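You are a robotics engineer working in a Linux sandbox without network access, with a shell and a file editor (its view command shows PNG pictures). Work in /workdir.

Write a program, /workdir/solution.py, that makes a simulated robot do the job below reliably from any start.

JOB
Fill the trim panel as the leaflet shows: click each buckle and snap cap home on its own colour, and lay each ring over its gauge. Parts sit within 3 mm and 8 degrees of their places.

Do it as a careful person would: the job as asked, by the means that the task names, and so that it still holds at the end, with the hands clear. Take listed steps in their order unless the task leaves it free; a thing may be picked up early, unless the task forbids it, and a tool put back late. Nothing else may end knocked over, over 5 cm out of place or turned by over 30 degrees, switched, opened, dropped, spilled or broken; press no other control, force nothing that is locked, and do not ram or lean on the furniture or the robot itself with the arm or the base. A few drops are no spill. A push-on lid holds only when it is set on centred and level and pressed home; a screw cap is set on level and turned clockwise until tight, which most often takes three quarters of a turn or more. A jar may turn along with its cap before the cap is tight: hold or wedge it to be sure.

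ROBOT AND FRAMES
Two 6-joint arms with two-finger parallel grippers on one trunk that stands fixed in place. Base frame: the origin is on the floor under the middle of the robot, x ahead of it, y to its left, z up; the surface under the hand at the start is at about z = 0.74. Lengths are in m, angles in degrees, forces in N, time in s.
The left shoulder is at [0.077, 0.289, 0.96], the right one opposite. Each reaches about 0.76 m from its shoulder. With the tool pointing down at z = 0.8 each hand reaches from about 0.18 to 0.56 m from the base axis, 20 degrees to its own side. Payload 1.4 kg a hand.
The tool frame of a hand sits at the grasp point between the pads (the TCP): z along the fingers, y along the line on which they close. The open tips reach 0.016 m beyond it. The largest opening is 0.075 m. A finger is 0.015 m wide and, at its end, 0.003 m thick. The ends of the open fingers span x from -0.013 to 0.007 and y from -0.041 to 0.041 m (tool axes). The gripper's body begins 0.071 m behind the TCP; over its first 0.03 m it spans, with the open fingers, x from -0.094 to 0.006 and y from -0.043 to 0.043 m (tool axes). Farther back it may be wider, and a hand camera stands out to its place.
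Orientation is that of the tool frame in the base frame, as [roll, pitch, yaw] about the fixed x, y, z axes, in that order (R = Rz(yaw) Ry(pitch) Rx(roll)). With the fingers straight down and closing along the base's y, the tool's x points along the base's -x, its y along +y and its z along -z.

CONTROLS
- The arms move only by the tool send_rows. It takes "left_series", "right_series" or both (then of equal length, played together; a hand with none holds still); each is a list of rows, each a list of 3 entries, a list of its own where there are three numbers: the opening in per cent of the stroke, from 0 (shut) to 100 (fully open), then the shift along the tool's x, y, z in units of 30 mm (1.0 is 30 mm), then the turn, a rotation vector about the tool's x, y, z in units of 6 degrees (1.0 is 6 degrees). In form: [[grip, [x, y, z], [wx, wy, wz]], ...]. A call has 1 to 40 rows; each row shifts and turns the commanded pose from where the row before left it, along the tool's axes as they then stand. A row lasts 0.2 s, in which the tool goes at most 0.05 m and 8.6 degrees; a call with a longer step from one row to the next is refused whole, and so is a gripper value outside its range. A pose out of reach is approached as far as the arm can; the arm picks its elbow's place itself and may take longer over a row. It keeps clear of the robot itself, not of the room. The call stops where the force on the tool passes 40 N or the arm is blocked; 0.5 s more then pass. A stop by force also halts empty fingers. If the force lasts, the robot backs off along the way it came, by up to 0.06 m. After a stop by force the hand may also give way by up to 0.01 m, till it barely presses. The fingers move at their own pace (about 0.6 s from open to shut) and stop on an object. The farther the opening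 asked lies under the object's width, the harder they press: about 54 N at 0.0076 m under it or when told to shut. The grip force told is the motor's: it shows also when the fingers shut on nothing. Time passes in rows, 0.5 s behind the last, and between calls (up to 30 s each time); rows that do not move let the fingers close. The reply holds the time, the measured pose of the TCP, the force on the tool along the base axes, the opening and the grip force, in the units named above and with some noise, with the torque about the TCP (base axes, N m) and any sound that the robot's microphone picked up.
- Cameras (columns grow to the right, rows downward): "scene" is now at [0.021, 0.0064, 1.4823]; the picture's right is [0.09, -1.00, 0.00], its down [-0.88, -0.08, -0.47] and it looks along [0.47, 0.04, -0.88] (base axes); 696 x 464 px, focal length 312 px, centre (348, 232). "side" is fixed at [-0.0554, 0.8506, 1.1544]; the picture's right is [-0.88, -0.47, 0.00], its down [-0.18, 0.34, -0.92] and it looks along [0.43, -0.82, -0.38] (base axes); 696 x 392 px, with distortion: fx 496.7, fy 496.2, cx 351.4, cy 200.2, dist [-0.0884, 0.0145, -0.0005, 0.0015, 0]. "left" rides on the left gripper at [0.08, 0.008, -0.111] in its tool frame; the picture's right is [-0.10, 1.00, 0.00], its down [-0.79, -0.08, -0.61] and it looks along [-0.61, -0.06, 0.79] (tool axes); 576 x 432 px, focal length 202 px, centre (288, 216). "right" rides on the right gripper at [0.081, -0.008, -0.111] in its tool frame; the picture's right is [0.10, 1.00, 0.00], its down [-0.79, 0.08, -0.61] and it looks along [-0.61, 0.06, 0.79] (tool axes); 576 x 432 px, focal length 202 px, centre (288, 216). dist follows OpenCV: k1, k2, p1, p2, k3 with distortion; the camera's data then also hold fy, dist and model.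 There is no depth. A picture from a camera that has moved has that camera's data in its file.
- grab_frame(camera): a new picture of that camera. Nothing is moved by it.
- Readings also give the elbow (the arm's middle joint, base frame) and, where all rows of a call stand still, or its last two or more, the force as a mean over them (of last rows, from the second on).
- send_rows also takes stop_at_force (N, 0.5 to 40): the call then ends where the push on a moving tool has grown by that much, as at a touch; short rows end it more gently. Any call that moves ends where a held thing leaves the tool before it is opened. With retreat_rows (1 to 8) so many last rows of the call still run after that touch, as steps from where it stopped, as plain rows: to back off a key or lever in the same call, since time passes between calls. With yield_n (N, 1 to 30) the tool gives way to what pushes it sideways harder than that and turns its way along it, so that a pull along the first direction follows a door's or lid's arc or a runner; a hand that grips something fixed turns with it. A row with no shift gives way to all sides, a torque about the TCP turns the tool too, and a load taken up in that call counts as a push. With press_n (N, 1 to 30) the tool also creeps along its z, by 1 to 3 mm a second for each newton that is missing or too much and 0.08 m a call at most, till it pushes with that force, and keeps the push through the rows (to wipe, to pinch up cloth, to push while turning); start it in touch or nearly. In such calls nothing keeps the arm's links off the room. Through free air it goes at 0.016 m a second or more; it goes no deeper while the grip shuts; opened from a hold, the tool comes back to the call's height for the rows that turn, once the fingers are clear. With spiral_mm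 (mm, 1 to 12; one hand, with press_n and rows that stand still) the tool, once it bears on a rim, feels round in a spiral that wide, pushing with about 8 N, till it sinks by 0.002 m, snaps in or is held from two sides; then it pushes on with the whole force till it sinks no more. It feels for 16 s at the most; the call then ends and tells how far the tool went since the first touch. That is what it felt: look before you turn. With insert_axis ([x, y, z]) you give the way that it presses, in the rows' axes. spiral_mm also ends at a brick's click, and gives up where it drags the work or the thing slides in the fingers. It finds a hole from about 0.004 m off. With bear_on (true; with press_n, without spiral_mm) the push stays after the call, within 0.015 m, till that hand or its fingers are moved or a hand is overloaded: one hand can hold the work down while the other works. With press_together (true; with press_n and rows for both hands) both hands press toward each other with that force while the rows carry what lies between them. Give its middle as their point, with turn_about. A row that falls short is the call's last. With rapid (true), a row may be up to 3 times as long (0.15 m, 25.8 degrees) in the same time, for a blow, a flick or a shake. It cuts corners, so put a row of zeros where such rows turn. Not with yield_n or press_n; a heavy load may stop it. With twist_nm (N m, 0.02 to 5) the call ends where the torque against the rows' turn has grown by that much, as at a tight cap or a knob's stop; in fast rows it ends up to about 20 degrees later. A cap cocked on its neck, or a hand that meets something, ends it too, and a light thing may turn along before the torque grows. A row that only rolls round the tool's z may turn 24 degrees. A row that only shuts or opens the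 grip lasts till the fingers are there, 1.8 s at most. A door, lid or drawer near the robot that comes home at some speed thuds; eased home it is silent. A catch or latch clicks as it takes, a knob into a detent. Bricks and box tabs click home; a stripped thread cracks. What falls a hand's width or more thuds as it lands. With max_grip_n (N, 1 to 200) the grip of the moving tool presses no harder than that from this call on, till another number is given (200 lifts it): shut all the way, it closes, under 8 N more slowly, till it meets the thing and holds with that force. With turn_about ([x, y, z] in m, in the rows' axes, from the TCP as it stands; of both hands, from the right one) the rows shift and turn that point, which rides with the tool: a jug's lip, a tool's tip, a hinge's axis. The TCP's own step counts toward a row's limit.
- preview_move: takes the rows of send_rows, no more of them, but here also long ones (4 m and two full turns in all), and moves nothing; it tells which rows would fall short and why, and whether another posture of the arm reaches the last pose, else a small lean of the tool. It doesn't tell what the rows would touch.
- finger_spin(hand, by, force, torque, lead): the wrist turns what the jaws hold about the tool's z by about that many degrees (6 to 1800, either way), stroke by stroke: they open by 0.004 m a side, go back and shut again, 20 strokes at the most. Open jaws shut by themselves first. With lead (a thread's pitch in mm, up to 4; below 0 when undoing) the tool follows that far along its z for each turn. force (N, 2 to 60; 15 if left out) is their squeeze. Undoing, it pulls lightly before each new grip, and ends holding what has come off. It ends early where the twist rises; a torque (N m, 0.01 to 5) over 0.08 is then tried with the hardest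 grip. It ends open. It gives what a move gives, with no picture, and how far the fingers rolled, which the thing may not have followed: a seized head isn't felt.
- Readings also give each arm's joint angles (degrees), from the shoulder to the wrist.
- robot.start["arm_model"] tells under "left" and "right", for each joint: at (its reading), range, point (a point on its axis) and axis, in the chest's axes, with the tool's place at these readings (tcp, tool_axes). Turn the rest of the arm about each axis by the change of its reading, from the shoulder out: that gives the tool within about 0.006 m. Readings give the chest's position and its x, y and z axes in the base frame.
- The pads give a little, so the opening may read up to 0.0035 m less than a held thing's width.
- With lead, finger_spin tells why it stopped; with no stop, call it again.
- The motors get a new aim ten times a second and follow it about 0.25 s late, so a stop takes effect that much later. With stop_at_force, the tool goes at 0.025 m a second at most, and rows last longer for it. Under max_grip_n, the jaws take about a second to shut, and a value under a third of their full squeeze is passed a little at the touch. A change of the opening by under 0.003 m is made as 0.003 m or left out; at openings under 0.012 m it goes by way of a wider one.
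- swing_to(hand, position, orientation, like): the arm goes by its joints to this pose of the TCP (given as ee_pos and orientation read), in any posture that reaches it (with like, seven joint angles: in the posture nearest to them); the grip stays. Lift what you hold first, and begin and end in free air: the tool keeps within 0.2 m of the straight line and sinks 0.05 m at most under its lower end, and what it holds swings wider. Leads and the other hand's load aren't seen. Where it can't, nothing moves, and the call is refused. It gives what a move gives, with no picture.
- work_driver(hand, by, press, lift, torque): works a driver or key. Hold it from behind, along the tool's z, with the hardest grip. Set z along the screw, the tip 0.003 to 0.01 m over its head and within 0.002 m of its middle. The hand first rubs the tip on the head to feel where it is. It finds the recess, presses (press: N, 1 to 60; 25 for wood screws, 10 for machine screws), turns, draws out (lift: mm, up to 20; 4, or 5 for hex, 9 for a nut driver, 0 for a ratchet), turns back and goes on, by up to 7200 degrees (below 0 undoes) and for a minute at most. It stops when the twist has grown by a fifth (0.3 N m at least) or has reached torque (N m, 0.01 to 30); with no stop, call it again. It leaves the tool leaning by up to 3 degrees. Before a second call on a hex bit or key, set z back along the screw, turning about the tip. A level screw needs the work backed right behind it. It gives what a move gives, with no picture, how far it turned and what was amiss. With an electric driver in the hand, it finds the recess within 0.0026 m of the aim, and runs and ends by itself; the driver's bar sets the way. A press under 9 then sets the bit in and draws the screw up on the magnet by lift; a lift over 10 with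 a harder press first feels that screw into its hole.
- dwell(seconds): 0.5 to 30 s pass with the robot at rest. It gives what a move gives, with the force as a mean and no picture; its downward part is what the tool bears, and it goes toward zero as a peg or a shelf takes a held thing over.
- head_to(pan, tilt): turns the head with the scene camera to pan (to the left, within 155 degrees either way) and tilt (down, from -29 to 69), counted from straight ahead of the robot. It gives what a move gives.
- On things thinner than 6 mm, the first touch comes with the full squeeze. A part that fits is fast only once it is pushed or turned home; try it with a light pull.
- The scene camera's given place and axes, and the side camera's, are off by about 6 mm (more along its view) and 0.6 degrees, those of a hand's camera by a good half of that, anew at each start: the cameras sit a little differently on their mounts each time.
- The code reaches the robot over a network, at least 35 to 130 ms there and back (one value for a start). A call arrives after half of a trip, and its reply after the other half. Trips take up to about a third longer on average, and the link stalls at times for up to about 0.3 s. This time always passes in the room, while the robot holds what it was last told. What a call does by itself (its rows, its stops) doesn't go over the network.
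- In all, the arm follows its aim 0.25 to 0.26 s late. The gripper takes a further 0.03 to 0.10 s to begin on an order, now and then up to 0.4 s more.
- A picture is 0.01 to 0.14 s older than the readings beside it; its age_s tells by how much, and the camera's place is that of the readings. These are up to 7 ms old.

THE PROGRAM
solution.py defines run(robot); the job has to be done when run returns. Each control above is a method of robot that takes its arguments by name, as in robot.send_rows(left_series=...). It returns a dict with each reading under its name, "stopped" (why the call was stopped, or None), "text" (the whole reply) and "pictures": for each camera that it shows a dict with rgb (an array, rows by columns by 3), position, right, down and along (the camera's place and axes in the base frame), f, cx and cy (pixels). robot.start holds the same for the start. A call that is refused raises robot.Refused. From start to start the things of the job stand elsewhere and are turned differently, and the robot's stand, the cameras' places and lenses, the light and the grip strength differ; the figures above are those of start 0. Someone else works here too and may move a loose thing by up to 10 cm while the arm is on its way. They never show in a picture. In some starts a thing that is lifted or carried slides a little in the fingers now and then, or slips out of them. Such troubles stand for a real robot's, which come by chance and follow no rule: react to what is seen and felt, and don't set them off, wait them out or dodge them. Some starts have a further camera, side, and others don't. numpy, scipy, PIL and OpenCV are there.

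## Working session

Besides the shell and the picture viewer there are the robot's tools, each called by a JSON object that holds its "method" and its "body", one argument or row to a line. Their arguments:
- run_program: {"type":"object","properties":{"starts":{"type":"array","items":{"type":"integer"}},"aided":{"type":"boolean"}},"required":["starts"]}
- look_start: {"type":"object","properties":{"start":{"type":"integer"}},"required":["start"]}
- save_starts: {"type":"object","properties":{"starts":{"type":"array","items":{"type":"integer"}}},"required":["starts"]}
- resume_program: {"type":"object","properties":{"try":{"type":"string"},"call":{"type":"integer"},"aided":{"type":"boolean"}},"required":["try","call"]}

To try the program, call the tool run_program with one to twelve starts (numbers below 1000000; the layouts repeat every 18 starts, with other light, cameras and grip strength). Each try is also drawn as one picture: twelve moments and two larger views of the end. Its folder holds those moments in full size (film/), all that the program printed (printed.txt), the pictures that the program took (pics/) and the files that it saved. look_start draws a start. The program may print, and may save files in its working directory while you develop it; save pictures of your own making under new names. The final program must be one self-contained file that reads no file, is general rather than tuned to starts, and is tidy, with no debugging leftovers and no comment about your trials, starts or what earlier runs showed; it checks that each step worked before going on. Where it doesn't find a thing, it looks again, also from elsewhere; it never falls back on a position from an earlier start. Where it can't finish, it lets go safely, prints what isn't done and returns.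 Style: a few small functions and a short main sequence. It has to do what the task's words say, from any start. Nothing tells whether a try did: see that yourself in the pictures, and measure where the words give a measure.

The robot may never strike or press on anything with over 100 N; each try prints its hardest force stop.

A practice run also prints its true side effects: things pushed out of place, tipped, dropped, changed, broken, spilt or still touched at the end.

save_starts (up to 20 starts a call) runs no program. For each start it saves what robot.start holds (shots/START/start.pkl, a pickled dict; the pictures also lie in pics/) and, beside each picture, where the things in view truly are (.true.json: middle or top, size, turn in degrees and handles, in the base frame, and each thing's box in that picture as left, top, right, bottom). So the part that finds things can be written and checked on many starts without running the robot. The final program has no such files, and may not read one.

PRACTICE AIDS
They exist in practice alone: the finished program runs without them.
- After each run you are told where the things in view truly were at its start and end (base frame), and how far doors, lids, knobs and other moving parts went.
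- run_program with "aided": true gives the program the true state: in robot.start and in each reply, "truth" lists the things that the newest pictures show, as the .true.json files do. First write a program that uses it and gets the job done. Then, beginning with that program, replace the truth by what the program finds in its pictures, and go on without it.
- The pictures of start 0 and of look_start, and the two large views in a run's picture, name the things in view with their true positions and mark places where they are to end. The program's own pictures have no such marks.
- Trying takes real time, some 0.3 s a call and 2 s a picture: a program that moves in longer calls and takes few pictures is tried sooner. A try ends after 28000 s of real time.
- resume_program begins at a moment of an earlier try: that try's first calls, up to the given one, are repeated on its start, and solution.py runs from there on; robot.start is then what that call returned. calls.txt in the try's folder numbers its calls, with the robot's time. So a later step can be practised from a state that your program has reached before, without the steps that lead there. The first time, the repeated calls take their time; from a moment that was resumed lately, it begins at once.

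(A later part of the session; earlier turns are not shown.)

```bash
cd /workdir && ls && wc -l src/*.py && cat src/a_kin.py src/b_models.py
```

```text
T0.pkl
T1.pkl
ba.py
ba2.py
ba3.py
bl.py
cams.pkl
ce.py
ce2.py
ce3.py
cs.py
d1.py
d2.py
d3.py
e1.py
e2.py
e3.py
e4.py
ed.py
fing.py
he.py
he2.pkl
he2.py
he3.py
he4.pkl
he4.py
he5.py
he6.py
held.pkl
home.pkl
home2.pkl
hs.py
hs2.py
hv.py
k1.py
kc.py
kc2.py
kc3.py
kin.py
ks.py
lib0.py
mk.sh
old
pf.py
pics
pl.py
pm.py
pm2.py
pm3.py
prof.py
ps.py
re1.py
re2.py
reach.py
rect.py
ringset.pkl
rs.py
runs
sc.py
sc2.py
sc3.py
shots
solution.py
src
start0
su.py
su2.py
t.py
t1.py
t2.py
v
vb.py
vis0.py
vl.py
vm.py
vp.py
vq.py
x1.py
x10.py
x11.py
x12.py
x13.py
x13a.py
x14.py
x15.py
x16.py
x17.py
x17a.py
x2.py
x3.py
x4.py
x5.py
x6.py
x7.py
x8.py
x9.py
xf.py
xl.py
xlib.py
z.py
zz.py
  106 src/a_kin.py
  205 src/b_models.py
  221 src/c_vision.py
  291 src/d_hand.py
  117 src/e_cell.py
  293 src/f_skills.py
 1233 total
from collections import namedtuple

import cv2
import numpy as np
from numpy.linalg import inv, norm, solve
from scipy.linalg import block_diag

# ---------------------------------------------------------------- geometry

def shift(x=0.0, y=0.0, z=0.0):
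    T = np.eye(4)
    T[:3, 3] = x, y, z
    return T


def spin(x=0.0, y=0.0, z=0.0):
    """Turn given as a rotation vector."""
    T = np.eye(4)
    T[:3, :3] = cv2.Rodrigues(np.radians([x, y, z], dtype=float))[0]
    return T


def twist(v):
    return shift(*v[:3]) @ spin(*v[3:])


def untwist(T):
    R = T[:3, :3]
    axis = np.array([R[2, 1] - R[1, 2], R[0, 2] - R[2, 0], R[1, 0] - R[0, 1]]) / 2
    angle = np.degrees(np.arctan2(norm(axis), (np.trace(R) - 1) / 2))
    return np.r_[T[:3, 3], axis * angle / max(norm(axis), 1e-12)]


def apply(T, points):
    return np.asarray(points) @ T[:3, :3].T + T[:3, 3]


def between(A, B, share):
    """The pose at this share of the straight way from A to B."""
    return A @ twist(share * untwist(inv(A) @ B))


def derivative(function, x, step=1e-3):
    """How the pose function(x) twists, in its own axes, with each entry of x."""
    back = inv(function(x))
    return np.array([untwist(back @ function(x + step * e)) / step for e in np.eye(len(x))]).T


def heading(T):
    return np.degrees(np.arctan2(T[1, 0], T[0, 0]))


def level(T, z):
    """The pose laid flat at the height z."""
    return shift(*T[:2, 3], z) @ spin(z=heading(T))


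def facing(yaw=0.0, tilt=0.0):
    """Tool axes with the fingers down, turned by yaw and leaning forward by tilt."""
    return spin(z=yaw) @ spin(y=180 - tilt)


# ---------------------------------------------------------------- arms

UPPER_ARM, FOREARM, WRIST, PALM, ASIDE = 264.0, 252.24, 74.0, 166.3, 44.0
ARM_BASE = {"left": (60, 300, 960), "right": (60, -300, 960)}


def forward(q):
    """Pose of the TCP, seen from the arm's base, at the joint angles q."""
    T = spin(z=q[0]) @ shift(x=20) @ spin(y=q[1]) @ shift(z=UPPER_ARM) @ spin(y=q[2]) @ shift(z=FOREARM)
    return T @ spin(y=q[3]) @ shift(z=WRIST) @ spin(x=q[4]) @ spin(z=q[5]) @ shift(ASIDE, 0, PALM)


def backward(T):
    """Joint angles for one or many poses of the TCP; the elbow's is negative where the pose is too far."""
    X, Y, Z = np.moveaxis(T[..., :3, :], (-2, -1), (0, 1))
    x, y, z = (row[3] - ASIDE * row[0] - PALM * row[2] for row in (X, Y, Z))
    yaw = np.arctan2(y, x)
    ahead, across = X * np.cos(yaw) + Y * np.sin(yaw), Y * np.cos(yaw) - X * np.sin(yaw)
    pitch = np.arctan2(ahead[2], Z[2]) % (2 * np.pi)
    out, up = np.hypot(x, y) - 20 - WRIST * np.sin(pitch), z - WRIST * np.cos(pitch)
    c = (out ** 2 + up ** 2 - UPPER_ARM ** 2 - FOREARM ** 2) / (2 * UPPER_ARM * FOREARM)
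    elbow = np.arccos(np.clip(c, -1, 1)) - np.arccosh(np.maximum(c, 1))
    shoulder = np.arctan2(out, up) - np.arctan2(FOREARM * np.sin(elbow), UPPER_ARM + FOREARM * np.cos(elbow))
    side, roll = -np.arcsin(np.clip(across[2], -1, 1)), np.arctan2(across[0], across[1])
    return np.degrees([yaw, shoulder, elbow, pitch - shoulder - elbow, side, roll])


def read_pose(reply, side):
    roll, pitch, yaw = reply[side + "_orientation"]
    place = 1000 * np.array(reply[side + "_ee_pos"]) - ARM_BASE[side]
    return shift(*place) @ spin(z=yaw) @ spin(y=pitch) @ spin(x=roll)


def rows_along(poses, grip):
    """Rows of send_rows that lead through the poses, none of them too long."""
    rows = []
    for A, B in zip(poses, poses[1:]):
        way = untwist(inv(A) @ B)
        count = int(max(norm(way[:3]) / 48, norm(way[3:]) / 8.3)) + 1
        for i in range(count):
            step = untwist(inv(between(A, B, i / count)) @ between(A, B, (i + 1) / count))
            rows.append([grip, (step[:3] / 30).tolist(), (step[3:] / 6).tolist()])
    return rows

# ---------------------------------------------------------------- what things look like

PAINT = {name: np.array(rgb, np.float32) for name, rgb in dict(
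    table=(100, 127, 108), panel=(180, 170, 152), tray=(130, 124, 122), strip=(100, 98, 100), orange=(200, 115, 70),
    blue=(52, 70, 130), red=(160, 48, 48), white=(200, 198, 185), green=(52, 118, 64), black=(55, 53, 52),
    yellow=(190, 160, 50), gold=(185, 155, 75), silver=(195, 192, 185), dark=(0, 0, 0)).items()}
SHADES = dict(table=(0.55, 0.75, 1), panel=(0.8, 1), tray=(0.85, 1.1), orange=(1,), white=(0.9, 1.15), black=(0.5, 1.1),
              **dict.fromkeys(("blue", "red", "green", "yellow"), (0.4, 0.7, 1, 1.3)))
SHEEN = dict(blue=55, red=65, green=45, yellow=50, black=35)
LOOKS = [(name, PAINT[name] * shade) for name, shades in SHADES.items() for shade in shades]
LOOKS += [(name, PAINT[name] + sheen) for name, sheen in SHEEN.items()]
TABLE_Z, RAIL_Z, GAUGE_Z = -8.0, 6.5, 6.6
SOCKETS = {c: (-81.5, 66.0 * (2.5 - i)) for i, c in enumerate("blue red white green black yellow".split())}
STUDS = {c: (18.4, 66.1 * (2.5 - i)) for i, c in enumerate("yellow green red black blue white".split())}
GAUGES = {s: (77.5, 80.1 * (2 - i)) for i, s in enumerate("round D square triangle oval".split())}


def arc(radius, start=0, end=360, x=0.0, y=0.0):
    angles = np.radians(np.linspace(start, end, 37))
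    return np.c_[x + radius * np.cos(angles), y + radius * np.sin(angles)]


def box(x0, x1, y0, y1):
    return np.array([(x0, y0), (x1, y0), (x1, y1), (x0, y1), (x0, y0)], float)


def rounded(corners, radius):
    """Closed anticlockwise line at this distance round the corners."""
    cloud = np.concatenate([arc(radius) + corner for corner in corners]).astype(np.float32)
    hull = cv2.convexHull(cloud)[:, 0].astype(float)
    return np.vstack([hull, hull[:1]])


def trace(line, spacing):
    """Evenly spaced points of a line, and its direction at each."""
    line = np.asarray(line, float)
    steps = np.diff(line, axis=0)
    run = np.r_[0, np.cumsum(norm(steps, axis=1))]
    count = max(1, round(run[-1] / spacing))
    at = (np.arange(count) + 0.5) * run[-1] / count
    i = np.searchsorted(run, at) - 1
    along = steps[i] / norm(steps[i], axis=1, keepdims=True)
    return line[i] + along * (at - run[i])[:, None], along


def edges(line, spacing, profile, inside, outside):
    """Edge points of a body to the left of a flat line. Of the profile's (outward, height) a picture shows the
    outermost. Gives these places, the edge's direction, its outward normal and the colours on both sides."""
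    points, along = (np.pad(a, ((0, 0), (0, 1))) for a in trace(line, spacing))
    outward = np.cross(along, (0, 0, 1))
    profile = np.array(profile, float)[np.arange(8) % len(profile)]
    places = points[:, None] + outward[:, None] * profile[:, :1] + profile[:, 1:] * (0, 0, 1)
    return places, along, outward, np.tile([PAINT[inside], PAINT[outside]], (len(points), 1, 1))


def joined(models):
    return tuple(np.concatenate(arrays) for arrays in zip(*models))


GAUGE_LINES = {
    "round": arc(16.8),
    "D": np.vstack([(-10.9, -15.8), arc(15.8, -90, 90, -4.5), (-10.9, 15.8), (-10.9, -15.8)]),
    "square": box(-13.5, 13.5, -13.5, 13.5),
    "triangle": np.array([(-11.9, -20.7), (24, 0), (-11.9, 20.7), (-11.9, -20.7)]),
    "oval": rounded([(0, -11.8), (0, 11.8)], 6.9)}


def panel_model():
    parts = [edges(box(-117.1, 117.1, -209.5, 209.5), 14, [(0, 0)], "panel", "table"),
             edges(box(2.4, 34.2, -200, 200), 14, [(0, 0.6), (0, 1.9)], "strip", "panel")]
    for colour, (x, y) in SOCKETS.items():
        for side in ([(x + 2, y - 17.8), (x + 30, y - 17.8)], [(x + 30, y + 17.8), (x + 2, y + 17.8)]):
            parts.append(edges(side, 6, [(0, 0.7), (0, 12)], colour, "panel"))
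    for colour, (x, y) in STUDS.items():
        parts.append(edges(arc(13.2, x=x, y=y), 7, [(0, 3)], colour, "strip"))
    for shape, place in GAUGES.items():
        parts.append(edges(GAUGE_LINES[shape] + place, 8, [(0, 0), (0, 5.2), (-1.4, GAUGE_Z)], "orange", "panel"))
    return joined(parts)


def mirrored(*lines):
    return [half for line in lines for half in (np.array(line, float), (np.array(line) * (1, -1))[::-1])]


def tongue_model(colour):
    """A buckle's tongue: the prongs point along x from the front of its body."""
    body, bar = [(0, 1), (0, 11.25)], [(0, 3.2), (0, 8.8)]
    rear, window = [(-25.6, 11), (-25.6, -11)], [[(-8.5, 10), (-8.5, -10)], *mirrored([(-9.5, -13.4), (-20.5, -13.4)])]
    sides = mirrored([(-25.6, -14), (-25.6, -17)], [(-24, -17.8), (-1, -17.8)], [(0, -17), (0, -14.5)], [(0, -8.5), (0, -4)])
    prongs = mirrored([(5, -13.3), (10, -13.3)], [(14.5, -15.5), (22, -13.2)], [(22, -9.9), (8, -9.9)], [(8, -2.2), (19, -2.2)])
    return joined([*(edges(line, 2.5, body, colour, "table") for line in sides),
                   *(edges(line, 2.5, bar, colour, "table") for line in [rear, [(21.9, -1), (21.9, 1)], *prongs]),
                   *(edges(line, 3, bar[1:], colour, "dark") for line in (rear, [(-21.9, -10), (-21.9, 10)])),
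                   *(edges(line, 3.5, body[1:], colour, "dark") for line in window)])


def cap_model(colour, ground):
    return edges(arc(9.75), 2.2, [(0, 0.4), (0, 8.7), (-1.2, 9.9)], colour, ground)


RING_PAINTS = dict(round="silver", D="gold", square="black", triangle="silver", oval="gold")
RING_LINES = {
    "round": arc(20.95),
    "D": rounded([(-9.95, -15.3), (-9.95, 15.3), *(arc(15.3, -90, 90) * (1.12, 1) - (6.9, 0))], 5.35),
    "square": rounded(box(-10.4, 10.4, -10.4, 10.4), 7.0),
    "triangle": rounded([(-9.55, -16.5), (19.1, 0), (-9.55, 16.5)], 6.4),
    "oval": rounded([(0, -12), (0, 12)], 10.9)}


def ring_model(shape, at_gauge=False):
    """Of a shiny wire only the crown shows, as its lower part mirrors what it lies on. Round a gauge, a black wire's
    inner side is lost in shade."""
    paint, line = RING_PAINTS[shape], RING_LINES[shape]
    crown = [(1.15, 3.85), (1.35, 3.95), (1.55, 4.2), (1.63, 4.65), (1.5, 5.15), (1.2, 5.65), (0.7, 6), (0.1, 6.15)]
    profile = arc(2.7, -80, 80, y=3.15)[1::5] if paint == "black" else crown
    sides = [line] if at_gauge and paint == "black" else [line, line[::-1]]
    return joined([edges(side, 3.2, profile, paint, "tray") for side in sides])


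PANEL = panel_model()
TIP = (5, 0, 16.3)
FINGER = np.array([(5.69, 21.27, -45.01), (5.55, 7.44, -11.67), (5.39, 2.82, 14.96),
                   (4.86, 0.4, 16.48), (-7.53, -0.18, 13.75), (-44.65, 1.66, -29.18)])


def finger_lines(width):
    return [(FINGER + (0, width / 2, 0)) * (1, side, 1) for side in (-1, 1)]


def finger_model(width):
    parts = []
    for side, line in zip((-1, 1), finger_lines(width)):
        for piece, outward in ((line[:3], side), (line[3:], -side)):
            points, along = trace(piece, 4)
            parts.append((points[:, None], along, np.tile((0.0, outward, 0), (len(points), 1)),
                          np.tile([PAINT["dark"], PAINT["tray"]], (len(points), 1, 1))))
    return joined(parts)


def depth_in_panel(x, y):
    """How far inside the outline of the panel and its two tabs a point lies."""
    return np.maximum(np.minimum(117 - abs(x), 210 - abs(y)), np.minimum(12 - abs(x), 233 - abs(y)))


Grasp = namedtuple("Grasp", "tool width awkward")


class Part:
    """A loose part. Its frame lies at its underside; pose is where it was last seen, goal where it belongs.
    It is alike after a turn by period, may rest at the levels and is gripped with the fingertips at the height tip.
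    grips are the turns of the fingers, each with their shift forward and how awkward that is. It is lined up at entry
    from its goal, and may lean by so many degrees there. clarity is how much of its outline shows against the table;
    ajar tells that it was left at its place but not home."""
    levels, holes, wire, hook, tip, lean = (TABLE_Z, 0.0), [], 0, 5, 4, 7

    def __init__(self, name, paint, model, goal):
        self.name, self.paint, self.model, self.held_model, self.goal = name, paint, model, model, goal
        self.pose, self.done, self.ajar, self.mirages, self.misses = None, False, False, [], 0
        self.clarity = dict(green=0.75, black=0.85).get(paint, 1.0)
        self.radius = norm(self.outline, axis=1).max() + self.wire / 2
        self.hull = np.vstack([np.insert(self.outline * 1.1, 2, z, axis=1) for z in (0, self.height)])
        self.alike = np.array([spin(z=turn) for turn in range(0, 360, self.period)])
        self.grasps = [self.grasp(*grip, tilt) for grip in self.grips for tilt in range(-8, 51, 2)]

    def grasp(self, turn, forward, awkward, tilt):
        across, T = self.outline @ spin(z=turn)[:2, 1], facing(0, tilt) @ shift(z=-10.5)
        middle = shift(forward, (across.max() + across.min()) / 2, self.tip - apply(T, TIP)[2])
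        return Grasp(spin(z=turn) @ middle @ T, np.ptp(across) + self.wire, awkward + ((tilt - 6) / 26) ** 2)


class Tongue(Part):
    period, height, grips, holes = 360, 12, [(0, -17, 0), (180, 15, 1)], [box(-13.5, -10, -12.5, 12.5)]
    entry = shift(-31, 0, 0.5) @ spin(y=-2.2)
    outline = np.vstack(mirrored([(-28, -17.8), (0, -17.8), (0, -13.5), (12.5, -15), (24, -12.5), (24, -9.5), (0, -9.5),
                                  (0, -2.5), (21, -2.5)]))

    def __init__(self, colour):
        super().__init__(colour + " buckle", colour, tongue_model(colour), shift(*SOCKETS[colour], 0))


class Cap(Part):
    period, height, hook, entry, grips, outline = 15, 10, 14, shift(z=4), [(0, 0, 0), (0, -2, 3)], arc(9.75)

    def __init__(self, colour):
        super().__init__(colour + " cap", colour, cap_model(colour, "table"), shift(*STUDS[colour], 3))
        self.held_model = cap_model("dark", "panel")


class Ring(Part):
    """perches are the ways in which it can be caught with one side on top of its gauge."""
    levels, tip, height, wire, entry, lean = (RAIL_Z, TABLE_Z, 0.0), -1.5, 5, 5, shift(z=2.5), 14

    def __init__(self, shape):
        self.outline, self.period = RING_LINES[shape], dict(round=15, square=90, triangle=120, oval=180, D=360)[shape]
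        self.grips = dict(round=[(0, 0, 0)], square=[(0, 0, 0), (0, -8, 2)], oval=[(0, 0, 0), (90, 0, 0)],
                          triangle=[(0, -9.5, 2), (30, 0, 0), (-30, 0, 0)],
                          D=[(0, -5, 0), (0, -8, 2), (12, -4, 1), (-12, -4, 1), (24, -2, 2), (-24, -2, 2), (180, 5, 0)])[shape]
        super().__init__(shape + " ring", RING_PAINTS[shape], ring_model(shape), shift(*GAUGES[shape], 0))
        self.laid_model, turns = ring_model(shape, True), [spin(z=turn) for turn in range(0, 360, 45)]
        self.perches = [T @ shift(off, 0, 3.1) @ spin(y=np.degrees(6.2 / np.ptp(self.outline @ T[:2, 0]))) @ inv(T)
                        for T in turns for off in (3, 6, 10, 14)]
        rim = GAUGE_LINES[shape].astype(np.float32)
        self.gauge_top = [(x, y, GAUGE_Z) for x in range(-24, 25) for y in range(-24, 25)
                          if 2.5 < cv2.pointPolygonTest(rim, (x, y), True) < 7]
```

```bash
cd /workdir && cat src/d_hand.py src/e_cell.py
```

```text
# ---------------------------------------------------------------- moving

STIFFNESS = np.array([80, 80, 80, 12, 10, 10]) * 1000 * np.pi / 180
PARKED = np.array([62.0, 0, 105, 75, 0, 0])
SHOULDER, WRIST_JOINTS = np.array([0, 1, 0, 0, 0, 0]), np.array([0, 0, 0, 1, 1, 1])
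CARRY_Z, TOO_HARD = 38, 100
EXACT, NEARLY = doubt(0.1, 0.1, 0.1, 0.02, 0.02, 0.02), doubt(0.4, 0.4, 0.6, 0.8, 0.8, 0.4)


def weight_moments(q):
    """Roughly what the arm's weight asks of the shoulder, the elbow and the wrist, in N m."""
    upper, fore, _ = np.sin(np.radians(np.cumsum(q[1:4])))
    hand = apply(forward(q * (0, 1, 1, 1, 1, 1)), (-30, 0, -110))[0] - 20 - UPPER_ARM * upper - FOREARM * fore
    return np.cumsum([0.0088 * hand, 4.95 * fore, 8.0 * upper])[::-1]


def lead(q, way):
    """How far the command must run ahead of the joints to move them this way against their friction."""
    band = np.array([0.4, 0.1 + 0.15 * abs(weight_moments(q)[0]), 0.85, 0.55, 0.55, 0.5])
    return (0, -0.05, -0.3, 0, 0, 0) + band * np.sign(way) * (abs(way) > 0.05)


class Hand:
    """One arm. It learns from its camera how its true pose differs from the readings, and works in the panel's frame.
    The state holds the base's place (3), joint offsets (6), sag (3), the camera's mount (6), passing errors (6) and
    how far the thing that it reaches for lies from where it was expected (6). held is the pose of a part in the
    fingers, taken its pose there when it was gripped, and slips are the shifts from that which were seen since."""

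    def __init__(self, robot, side):
        self.robot, self.side, self.outward = robot, side, 1 if side == "left" else -1
        self.opening, self.play, self.clicked, self.adrift = 75, np.zeros(6), False, True
        self.held, self.taken, self.slips = None, None, []
        self.read(robot.start)
        self.aim, self.base = self.q.copy(), shift(*ARM_BASE[side])
        self.given_mount = inv(self.base @ read_pose(robot.start, side)) @ camera_pose(robot.start["pictures"][side])
        self.state = np.r_[np.zeros(9), 0.04, 0.17, 0.55, np.zeros(18)]
        self.cov = doubt(10, 10, 2, 1.5, 1, 1.2, 2.5, 2.5, 2.5, .05, .1, .4, 2.5, 2.5, 4, .35, .35, .35, *[0.1] * 12)

    def read(self, reply):
        self.reply, self.width = reply, 1000 * reply[self.side + "_width"]
        self.clicked |= any(sound in str(reply.get("heard")) for sound in ("click", "snap"))
        a, mirror = reply[self.side + "_joint angles"], -self.outward
        q = np.array([mirror * a[0], a[1], a[3] - 13.76, a[4] + 13.76, mirror * (a[5] - 90), mirror * a[6]])
        J = derivative(forward, q)[:3]
        self.q = q + J.T @ solve(J @ J.T + 4 * np.eye(3), (inv(forward(q)) @ read_pose(reply, self.side))[:3, 3])

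    def errors(self, q, state):
        return state[3:9] + state[18:24] + self.play + np.r_[0, state[9:12] * weight_moments(q), 0, 0]

    def pose(self, q=None, state=None):
        """Where the TCP truly is at the readings q."""
        q, state = self.q if q is None else q, self.state if state is None else state
        return shift(*state[:3]) @ self.base @ forward(q + self.errors(q, state))

    def mount(self, state=None):
        return self.given_mount @ twist((self.state if state is None else state)[12:18])

    def origin(self):
        return shift(*self.state[:3]) @ self.base

    def joints(self, T):
        """The readings at which the TCP truly is at T."""
        true = backward(inv(self.origin()) @ T)
        return true - self.errors(true - self.errors(true, self.state), self.state)

    def bearing(self, T):
        x, y = T[:2, 3] - self.origin()[:2, 3]
        return np.degrees(np.arctan2(y, x))

    def distance(self, T):
        return norm(T[..., :2, 3] - self.origin()[:2, 3], axis=-1)

    def strain(self, T):
        """How hard it is to hold the tool at these poses, with the elbow bent, the camera above the work and ahead of
        the chest, and the gripper's body clear of the leaflet behind the panel."""
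        q, camera, front = backward(inv(self.origin()) @ T), T @ self.given_mount[:, 3], T[..., 0, :] @ (-94, 0, -71, 1)
        ahead, elbow = camera @ inv(self.origin())[0], q[2] - self.state[5]
        beyond = np.max([16 - elbow, q[3] - 92, abs(q[4]) - 65, abs(q[5]) - 100, 21 - camera[..., 2], 143 - ahead], axis=0)
        near = [(55 - elbow) / 12, (28 - elbow) / 2, abs(q[4]) / 30, abs(q[5]) / 70, np.minimum(front - 125, 70) / 15,
                (165 - ahead) / 12]
        return (np.maximum(near, 0) ** 2).sum(0) + (beyond > 0) * (TOO_HARD + 3 * beyond)

    def poised(self, tips, tilt, turn=0, roll=0, way=(0, 0)):
        """The easiest pose of the tool that has the fingertips at this place and lets them go this way. It leans by
        about tilt if it can, is turned from the arm's bearing by turn, and rolled about the fingers by roll."""
        tilts = np.arange(-8, 61, 2)
        tools = np.array([tips @ facing(self.bearing(tips) + turn, t) @ spin(z=roll) @ inv(shift(*TIP)) for t in tilts])
        return tools[np.argmin(self.strain(tools) + self.strain(shift(*way) @ tools) + ((tilts - tilt) / 10) ** 2)]

    def sweep(self, T):
        """How far the tool at T moves along the line of its fingers for each millimetre that the shoulder lowers it."""
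        q = self.joints(T)
        step = (self.pose(q + SHOULDER) - self.pose(q))[:3, 3]
        return abs(step @ T[:3, 1] / step[2])

    def height(self, q=None):
        return apply(self.pose(q), TIP)[2]

    def raised(self, q, z):
        """These readings with the shoulder turned till the fingertips are at the height z."""
        for _ in range(3):
            q = q + SHOULDER * (z - self.height(q)) / (self.height(q + SHOULDER) - self.height(q))
        return q

    def send(self, aims, rest=1, **options):
        """Command these joint angles in turn."""
        poses = [forward(q) for q in [self.aim, *aims, *[aims[-1]] * rest]]
        rows, before = rows_along(poses, self.opening / 0.75), self.q
        for i in range(0, len(rows), 40):
            self.read(self.robot.send_rows(**{self.side + "_series": rows[i:i + 40]}, **options))
            if self.reply["stopped"]:
                break
        self.aim = self.q.copy() if self.reply["stopped"] else np.array(aims[-1])
        self.adrift |= bool(self.reply["stopped"])
        self.play = np.clip(self.play - (self.q - before) * (abs(self.q - before) > 0.08), -0.1, 0.1)
        keep = np.r_[np.ones(18), np.full(6, np.exp(-norm(self.q - before) / 30)), np.ones(6)]
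        self.state, self.cov = self.state * keep, self.cov * np.outer(keep, keep) + np.diag(1 - keep ** 2) * 0.1 ** 2
        return not self.reply["stopped"]

    def anchor(self):
        """Rows count from the last command, which a stop of either arm resets. Give the arm a known one again."""
        T, self.aim, self.adrift = shift(*ARM_BASE[self.side]) @ forward(self.q), self.q.copy(), False
        angles = [np.degrees(np.arctan2(T[2, 1], T[2, 2])), -np.degrees(np.arcsin(T[2, 0])), heading(T)]
        self.read(self.robot.swing_to(hand=self.side, position=(T[:3, 3] / 1000).tolist(), orientation=[*map(float, angles)],
                                      like=self.reply[self.side + "_joint angles"]))

    def follow(self, path, rest=1):
        return self.send([q + lead(q, q - before) for before, q in zip([self.q, *path], path)], rest)

    def go(self, q, pace=6.0):
        return self.follow(steps(self.q, q, pace))

    def lift(self, z):
        return self.height() > z - 5 or self.go(self.raised(self.q, z), 2)

    def hover(self, T, z):
        """Up, across at a safe height, and down over the pose T till the fingertips are at the height z."""
        q, clear = self.joints(T), max(CARRY_Z, z + 12)
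        if q[2] < 8 or self.strain(T) > 3 * TOO_HARD or not self.lift(CARRY_Z):
            return False
        if self.adrift:
            self.anchor()
        line = steps(self.q, self.raised(q, clear), 5)
        heights = np.linspace(self.height(), clear, len(line) + 1)[1:]
        return self.follow(list(map(self.raised, line, heights))) and self.go(self.raised(q, z), 2)

    def park(self):
        parked = PARKED * (self.outward, 1, 1, 1, 1, 1)
        if norm(self.q - parked) > 5:
            self.lift(CARRY_Z + 25)
            self.go(parked, 8)
        self.adrift = True

    def grip(self, opening):
        self.opening = min(opening, 75)
        return self.send([self.aim], 2)

    def holding(self):
        return self.held is not None and self.width > 10

    def landing(self, frame, goal):
        """The readings that bring this frame of the tool onto the goal by the shoulder and the wrist alone."""
        q, joints, ways = self.q.copy(), [1, 3, 4, 5], [0, 1, 2, 5]
        for _ in range(3):
            J = derivative(lambda x: self.pose(x) @ frame, q)
            q[joints] += solve(J[np.ix_(ways, joints)], untwist(inv(self.pose(q) @ frame) @ goal)[ways])
        return q

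    def relax(self):
        """Aim at where the joints are, so that their friction holds them there."""
        return self.send([self.q + lead(self.q, np.zeros(6))])

    def rise(self, z):
        """Up by the shoulder, against its friction, till the fingertips are at the height z or a little above."""
        for more in (1.0, 1.2, 1.4, 1.7):
            if self.height() < z:
                q, step = self.q + lead(self.q, np.zeros(6)), self.raised(self.q, z + 1.5) - self.q
                self.send([self.q + step + lead(self.q, step) * np.where(SHOULDER, more, 1)] * 3 + [q + step])

    def lower(self, z):
        """Down by the shoulder, slowly, till the fingertips are at the height z or rest on something."""
        rest = self.q + lead(self.q, np.zeros(6))
        for _ in range(7):
            q, before = self.q, self.height()
            if before < z + 0.6:
                break
            step = (self.raised(q, z + 0.3 * max(0, before - z - 3)) - q)[1]
            friction = lead(q, SHOULDER)[1]
            aim = max(q[1] + step + friction, self.aim[1] + 0.15)
            free = self.send([np.where(SHOULDER, a, rest) for a in np.linspace(aim - step, aim, int(step / 0.4) + 2)[1:]])
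            due = before - self.height(np.where(SHOULDER, self.q, q))
            if not free or aim - self.q[1] > friction + 0.6 or (due > 1.2 and before - self.height() < 0.3 * due):
                break

    def steer(self, frame, goal, tolerance, floor):
        """Turn the wrist so that the shoulder alone can lower the frame onto the goal, the fingertips staying above
        the height floor. The wrist's joints stick, so it is jogged by short pulses. Tells whether it was there already."""
        for count in range(9):
            way = (self.landing(frame, goal) - self.q) * WRIST_JOINTS
            way *= abs(way) * (0, 0, 0, 4.4, 3.1, 0.6) > tolerance
            if not way.any():
                break
            self.rise(floor + self.height() - self.height(self.q + way))
            rest = np.where(WRIST_JOINTS, self.q, self.aim) if count else self.q + lead(self.q, np.zeros(6))
            self.send([rest + np.sign(way) * (1.1 + 0.05 * count) + np.clip(2.6 * way, -3.3, 3.3), rest + way])
        return count == 0

    def settle(self, frame, goal, tolerance, deeper=0):
        """Lower the frame onto the goal, or so much deeper to be sure of a touch, and keep it lined up."""
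        for count in range(3):
            self.lower(self.height(self.landing(frame, goal)) - deeper)
            if count == 2 or self.steer(frame, goal, tolerance, self.height() - 1.2):
                break

    def give(self, q, force):
        """How far the soft joints give when the fingertips push with this force."""
        J = derivative(lambda x: self.pose(x) @ shift(*TIP), q)[:3]
        return np.degrees(J.T @ self.pose(q)[:3, :3].T @ force) / STIFFNESS

    def press(self, direction, forces):
        """Push with growing force till something clicks home. Tells whether it did."""
        for force in forces:
            if not self.clicked:
                self.send([self.q + self.give(self.q, force * np.array(direction))], 3)
        self.relax()
        return self.clicked

    def rub(self, push, force):
        """Push down lightly and circle with up to this force, so that a part drops where it fits."""
        turns = np.radians(np.arange(0, 1080, 72))
        sizes = force * np.r_[np.linspace(0.5, 1, len(turns) - 1), 0]
        return self.send([self.q + self.give(self.q, (size * np.cos(a), size * np.sin(a), -push)) + lead(self.q, SHOULDER)
                          for a, size in zip(turns, sizes)])

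    def slide(self, T, force, sway=0.0):
        """Move the tool straight to the pose T, pushing with this force and swaying to both sides with that one."""
        start = self.pose()
        path = [self.joints(between(start, T, share)) for share in np.linspace(0, 1, int(norm((T - start)[:3, 3]) / 3) + 2)]
        forces = force + np.outer(np.sin((np.arange(len(path)) + 0.5) * np.pi / 2), (0, sway, 0))
        return self.send([q + self.give(q, f) + lead(q, (path[-1] - path[0]) / 4) for q, f in zip(path, forces)])

    def look(self):
        picture = self.robot.grab_frame(camera=self.side)["pictures"][self.side]
        q = backward(inv(shift(*ARM_BASE[self.side])) @ camera_pose(picture) @ inv(self.given_mount))
        view = View(picture, self.pose(q) @ self.mount())
        view.q = q
        return view

    def cover(self, view):
        """Leave the gripper out of a view."""
        for line in finger_lines(self.width):
            view.hide(apply(inv(self.mount()), line), 3)
        view.hidden[280:, 130:460] = 1
        return view

    def learn(self, view, model, placed, slack, enough):
        """Lay the model, expected at placed(state) before the camera but for the doubt slack, on the picture's edges.
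        Gives the share of edges that agree, and corrects the state if that is enough."""
        J = derivative(placed, self.state)
        pose, told, share = align(view, model, placed(self.state), J @ self.cov @ J.T + slack)
        if share > enough:
            state = self.state
            for _ in range(3):
                J = derivative(placed, state)
                cov = J @ self.cov @ J.T + slack
                state = self.state + self.cov @ J.T @ solve(cov + 1e-6 * np.eye(6), untwist(
                    inv(placed(state)) @ pose) + J @ (state - self.state))
            gain = self.cov @ J.T @ solve(np.eye(6) + told @ cov, told)
            self.state, self.cov = state, self.cov - gain @ J @ self.cov
            view.pose = self.pose(view.q) @ self.mount()
        return share

    def sight_panel(self, view, enough):
        self.learn(view, PANEL, lambda state: inv(self.pose(view.q, state) @ self.mount(state)), EXACT, enough)

    def expect(self, slack):
        """Begin to follow a thing whose pose is known but for this doubt."""
        self.state, self.cov = np.r_[self.state[:24], np.zeros(6)], block_diag(self.cov[:24, :24], slack)

    def sight(self, view, model, T, enough):
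        """Where the thing that was expected at T lies by all views so far, or None if too little of it shows in this one."""
        share = self.learn(view, model, lambda state: inv(self.pose(view.q, state) @ self.mount(state)) @ T @ twist(state[24:]),
                           NEARLY, enough)
        return level(T @ twist(self.state[24:]), T[2, 3]) if share > enough else None


def steps(start, end, pace):
    count = int(max(abs((end - start) * (1.5, 1.5, 1, 0.7, 0.7, 0.7))) / pace) + 1
    return list(np.linspace(start, end, count + 1)[1:])



# ---------------------------------------------------------------- the work place

TABLE = (-228, 280, -640, 640)
HEAD_POSES = (0, 58), (12, 54), (-12, 62), (-20, 52), (20, 60)


class Cell:
    """The robot, the panel and the parts."""

    def __init__(self, robot):
        self.robot, self.hands = robot, [Hand(robot, "left"), Hand(robot, "right")]
        self.parts = [*map(Tongue, SOCKETS), *map(Cap, STUDS), *map(Ring, GAUGES)]
        self.panel = self.scene = None

    def park(self, but=None):
        for hand in self.hands:
            if hand is not but:
                hand.park()

    def survey(self, number=0):
        """Look at the table with the head camera, the arms out of the way. Tells whether the panel showed."""
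        self.park()
        for pan, tilt in np.roll(HEAD_POSES, -number, axis=0).tolist():
            self.robot.head_to(pan=pan, tilt=tilt)
            picture = self.robot.grab_frame(camera="scene")["pictures"]["scene"]
            panel = find_panel(picture)
            if panel is not None:
                self.panel, self.scene = panel, View(picture, inv(panel) @ camera_pose(picture))
                return True
        return False

    def calibrate(self, hand):
        """Look at the fingers and the panel from several sides, to learn where the hand truly is."""
        hand.base = inv(level(self.panel, 740 - TABLE_Z)) @ hand.base
        for x, y, z, turn, tilt in ((-60, 60, 115, 0, 15), (-100, 0, 60, 20, 8), (25, 130, 55, -20, 38), (-125, 140, 45, 10, 0)):
            hand.go(hand.joints(hand.poised(shift(x, y * hand.outward, z), tilt, turn * hand.outward)))
            view = hand.look()
            hand.learn(view, finger_model(hand.width), lambda state: inv(hand.mount(state)), EXACT, 0.55)
            hand.sight_panel(hand.cover(view), 0.55)
        hand.park()

    def look(self, hand, part):
        """A view from the hand, placed by the panel where that shows. The parts in place are left out of it."""
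        view = hand.cover(hand.look())
        for other in self.parts:
            if other.done and other is not part:
                view.hide(apply(inv(view.pose) @ other.goal, other.hull), 1)
        hidden = view.hidden.copy()
        view.hide(apply(inv(view.pose) @ (part.pose if hand.held is None else hand.pose() @ hand.held), part.hull), 4)
        hand.sight_panel(view, 0.3)
        view.hidden = hidden
        return view

    def candidates(self, view, part, region, step):
        """Poses at which the part may be in this view, with their scores, the likeliest first."""
        avoid = [(*other.goal[:2, 3], other.radius) for other in self.parts if other.done] + part.mirages
        avoid += [(x + dx, y, 20) for x, y in SOCKETS.values() for dx in (14, 36)] + [(x, y, 9) for x, y in STUDS.values()]
        found = [(score, shift(z=z) @ T) for z in part.levels
                 for score, T in Map(view, region, z + 0.6 * part.height, step).matches(part, avoid, z == 0)]
        return sorted((f for f in found if f[0] > 0.15), key=lambda f: -f[0])

    def room(self, part, points):
        """How far these points of the table are from its edge and from all things but this part."""
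        flat = Map(self.scene, TABLE, TABLE_Z, 3)
        own = np.hypot(flat.x - part.pose[0, 3], flat.y - part.pose[1, 3]) < part.radius + 12
        free = ((flat.like["table"] > 0.5) | own) & (depth_in_panel(flat.x, flat.y) < 0)
        room = 3 * cv2.distanceTransform(cv2.medianBlur(free.astype(np.uint8), 3), cv2.DIST_L2, 5)
        return sample(room, (points - TABLE[::2])[..., ::-1] / 3, cv2.INTER_LINEAR)

    def rests(self, part):
        """Poses across the table at which the part could be put down, and how cramped each is."""
        points = np.mgrid[-420:421:20, -197:100:6][::-1].transpose(1, 2, 0)
        spare = self.room(part, points) - part.radius
        cramped = (np.maximum(0, 26 - spare) / 5) ** 2 + 30 * (spare < 10) + abs(points[..., 0] + 160) / 100
        turns = [spin(z=turn) for turn in range(-90, min(91, part.period - 90), 15)]
        poses = [shift(*row[i], TABLE_Z) @ turn for row, i in zip(points, cramped.argmin(1)) for turn in turns]
        return np.array(poses), np.repeat(cramped.min(1), len(turns))


# ---------------------------------------------------------------- planning

Move = namedtuple("Move", "cost hand grasp start end final")
RELAY_COST = 6


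def holds(hand, part, places, room=None):
    """The strain of holding the part, by place, by turn that leaves it the same, and by grasp. On the table, the open
    fingers are to keep off the panel, and off other things if room tells how far those are."""
    tools, widths, awkward = map(np.array, zip(*part.grasps))
    tools = places[:, None, None] @ part.alike[:, None] @ tools
    corners = np.array([[(x, side * (w / 2 + 12), 10.5, 1) for x in (-10.5, 7) for side in (-1, 1)] for w in widths])
    points = (corners @ tools.swapaxes(-1, -2))[..., :2]
    blocked = np.clip(depth_in_panel(points[..., 0], points[..., 1]).max(-1) + 4, 0, 12) ** 2 / 2
    if room:
        blocked += np.maximum(0, 7 - room(part, points[0].reshape(len(part.alike), -1, 2)).reshape(*blocked.shape, 4)).max(-1) * 2
    return hand.strain(tools) + awkward + blocked * (places[:, None, None, 2, 3] < -4)


def plan(cell, part):
    """The easiest next move of the part: to its goal, or to a rest from which it can be brought there better."""
    rests, cramped = cell.rests(part)
    ends, moves = np.array([part.goal, *rests]), []
    put = np.array([holds(hand, part, ends) for hand in cell.hands])
    put[:, 0] = np.maximum(put[:, 0], [holds(hand, part, (part.goal @ part.entry)[None])[0] for hand in cell.hands])
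    put[:, 0] += [(max(0, np.degrees(np.arccos(-grasp.tool[2, 2])) - 34) / 4) ** 2 for grasp in part.grasps]
    least = put.min(2)
    onward = np.r_[0, (least[:, 1:] + least[:, :1]).min((0, 2)) + cramped + RELAY_COST]
    for i, hand in enumerate(cell.hands):
        take = holds(hand, part, part.pose[None], cell.room)[0]
        total = take.min(0) + least[i] + onward[:, None]
        end, k = np.unravel_index(total.argmin(), total.shape)
        too_far = take.min() > TOO_HARD / (1 + part.misses) and hand.distance(part.pose) > 600
        start = None if too_far else part.pose @ part.alike[take[:, k].argmin()]
        moves.append(Move(total.min(), hand, part.grasps[k], start, ends[end] @ part.alike[put[i, end, :, k].argmin()], end == 0))
    return min(moves, key=lambda move: move.cost)
```

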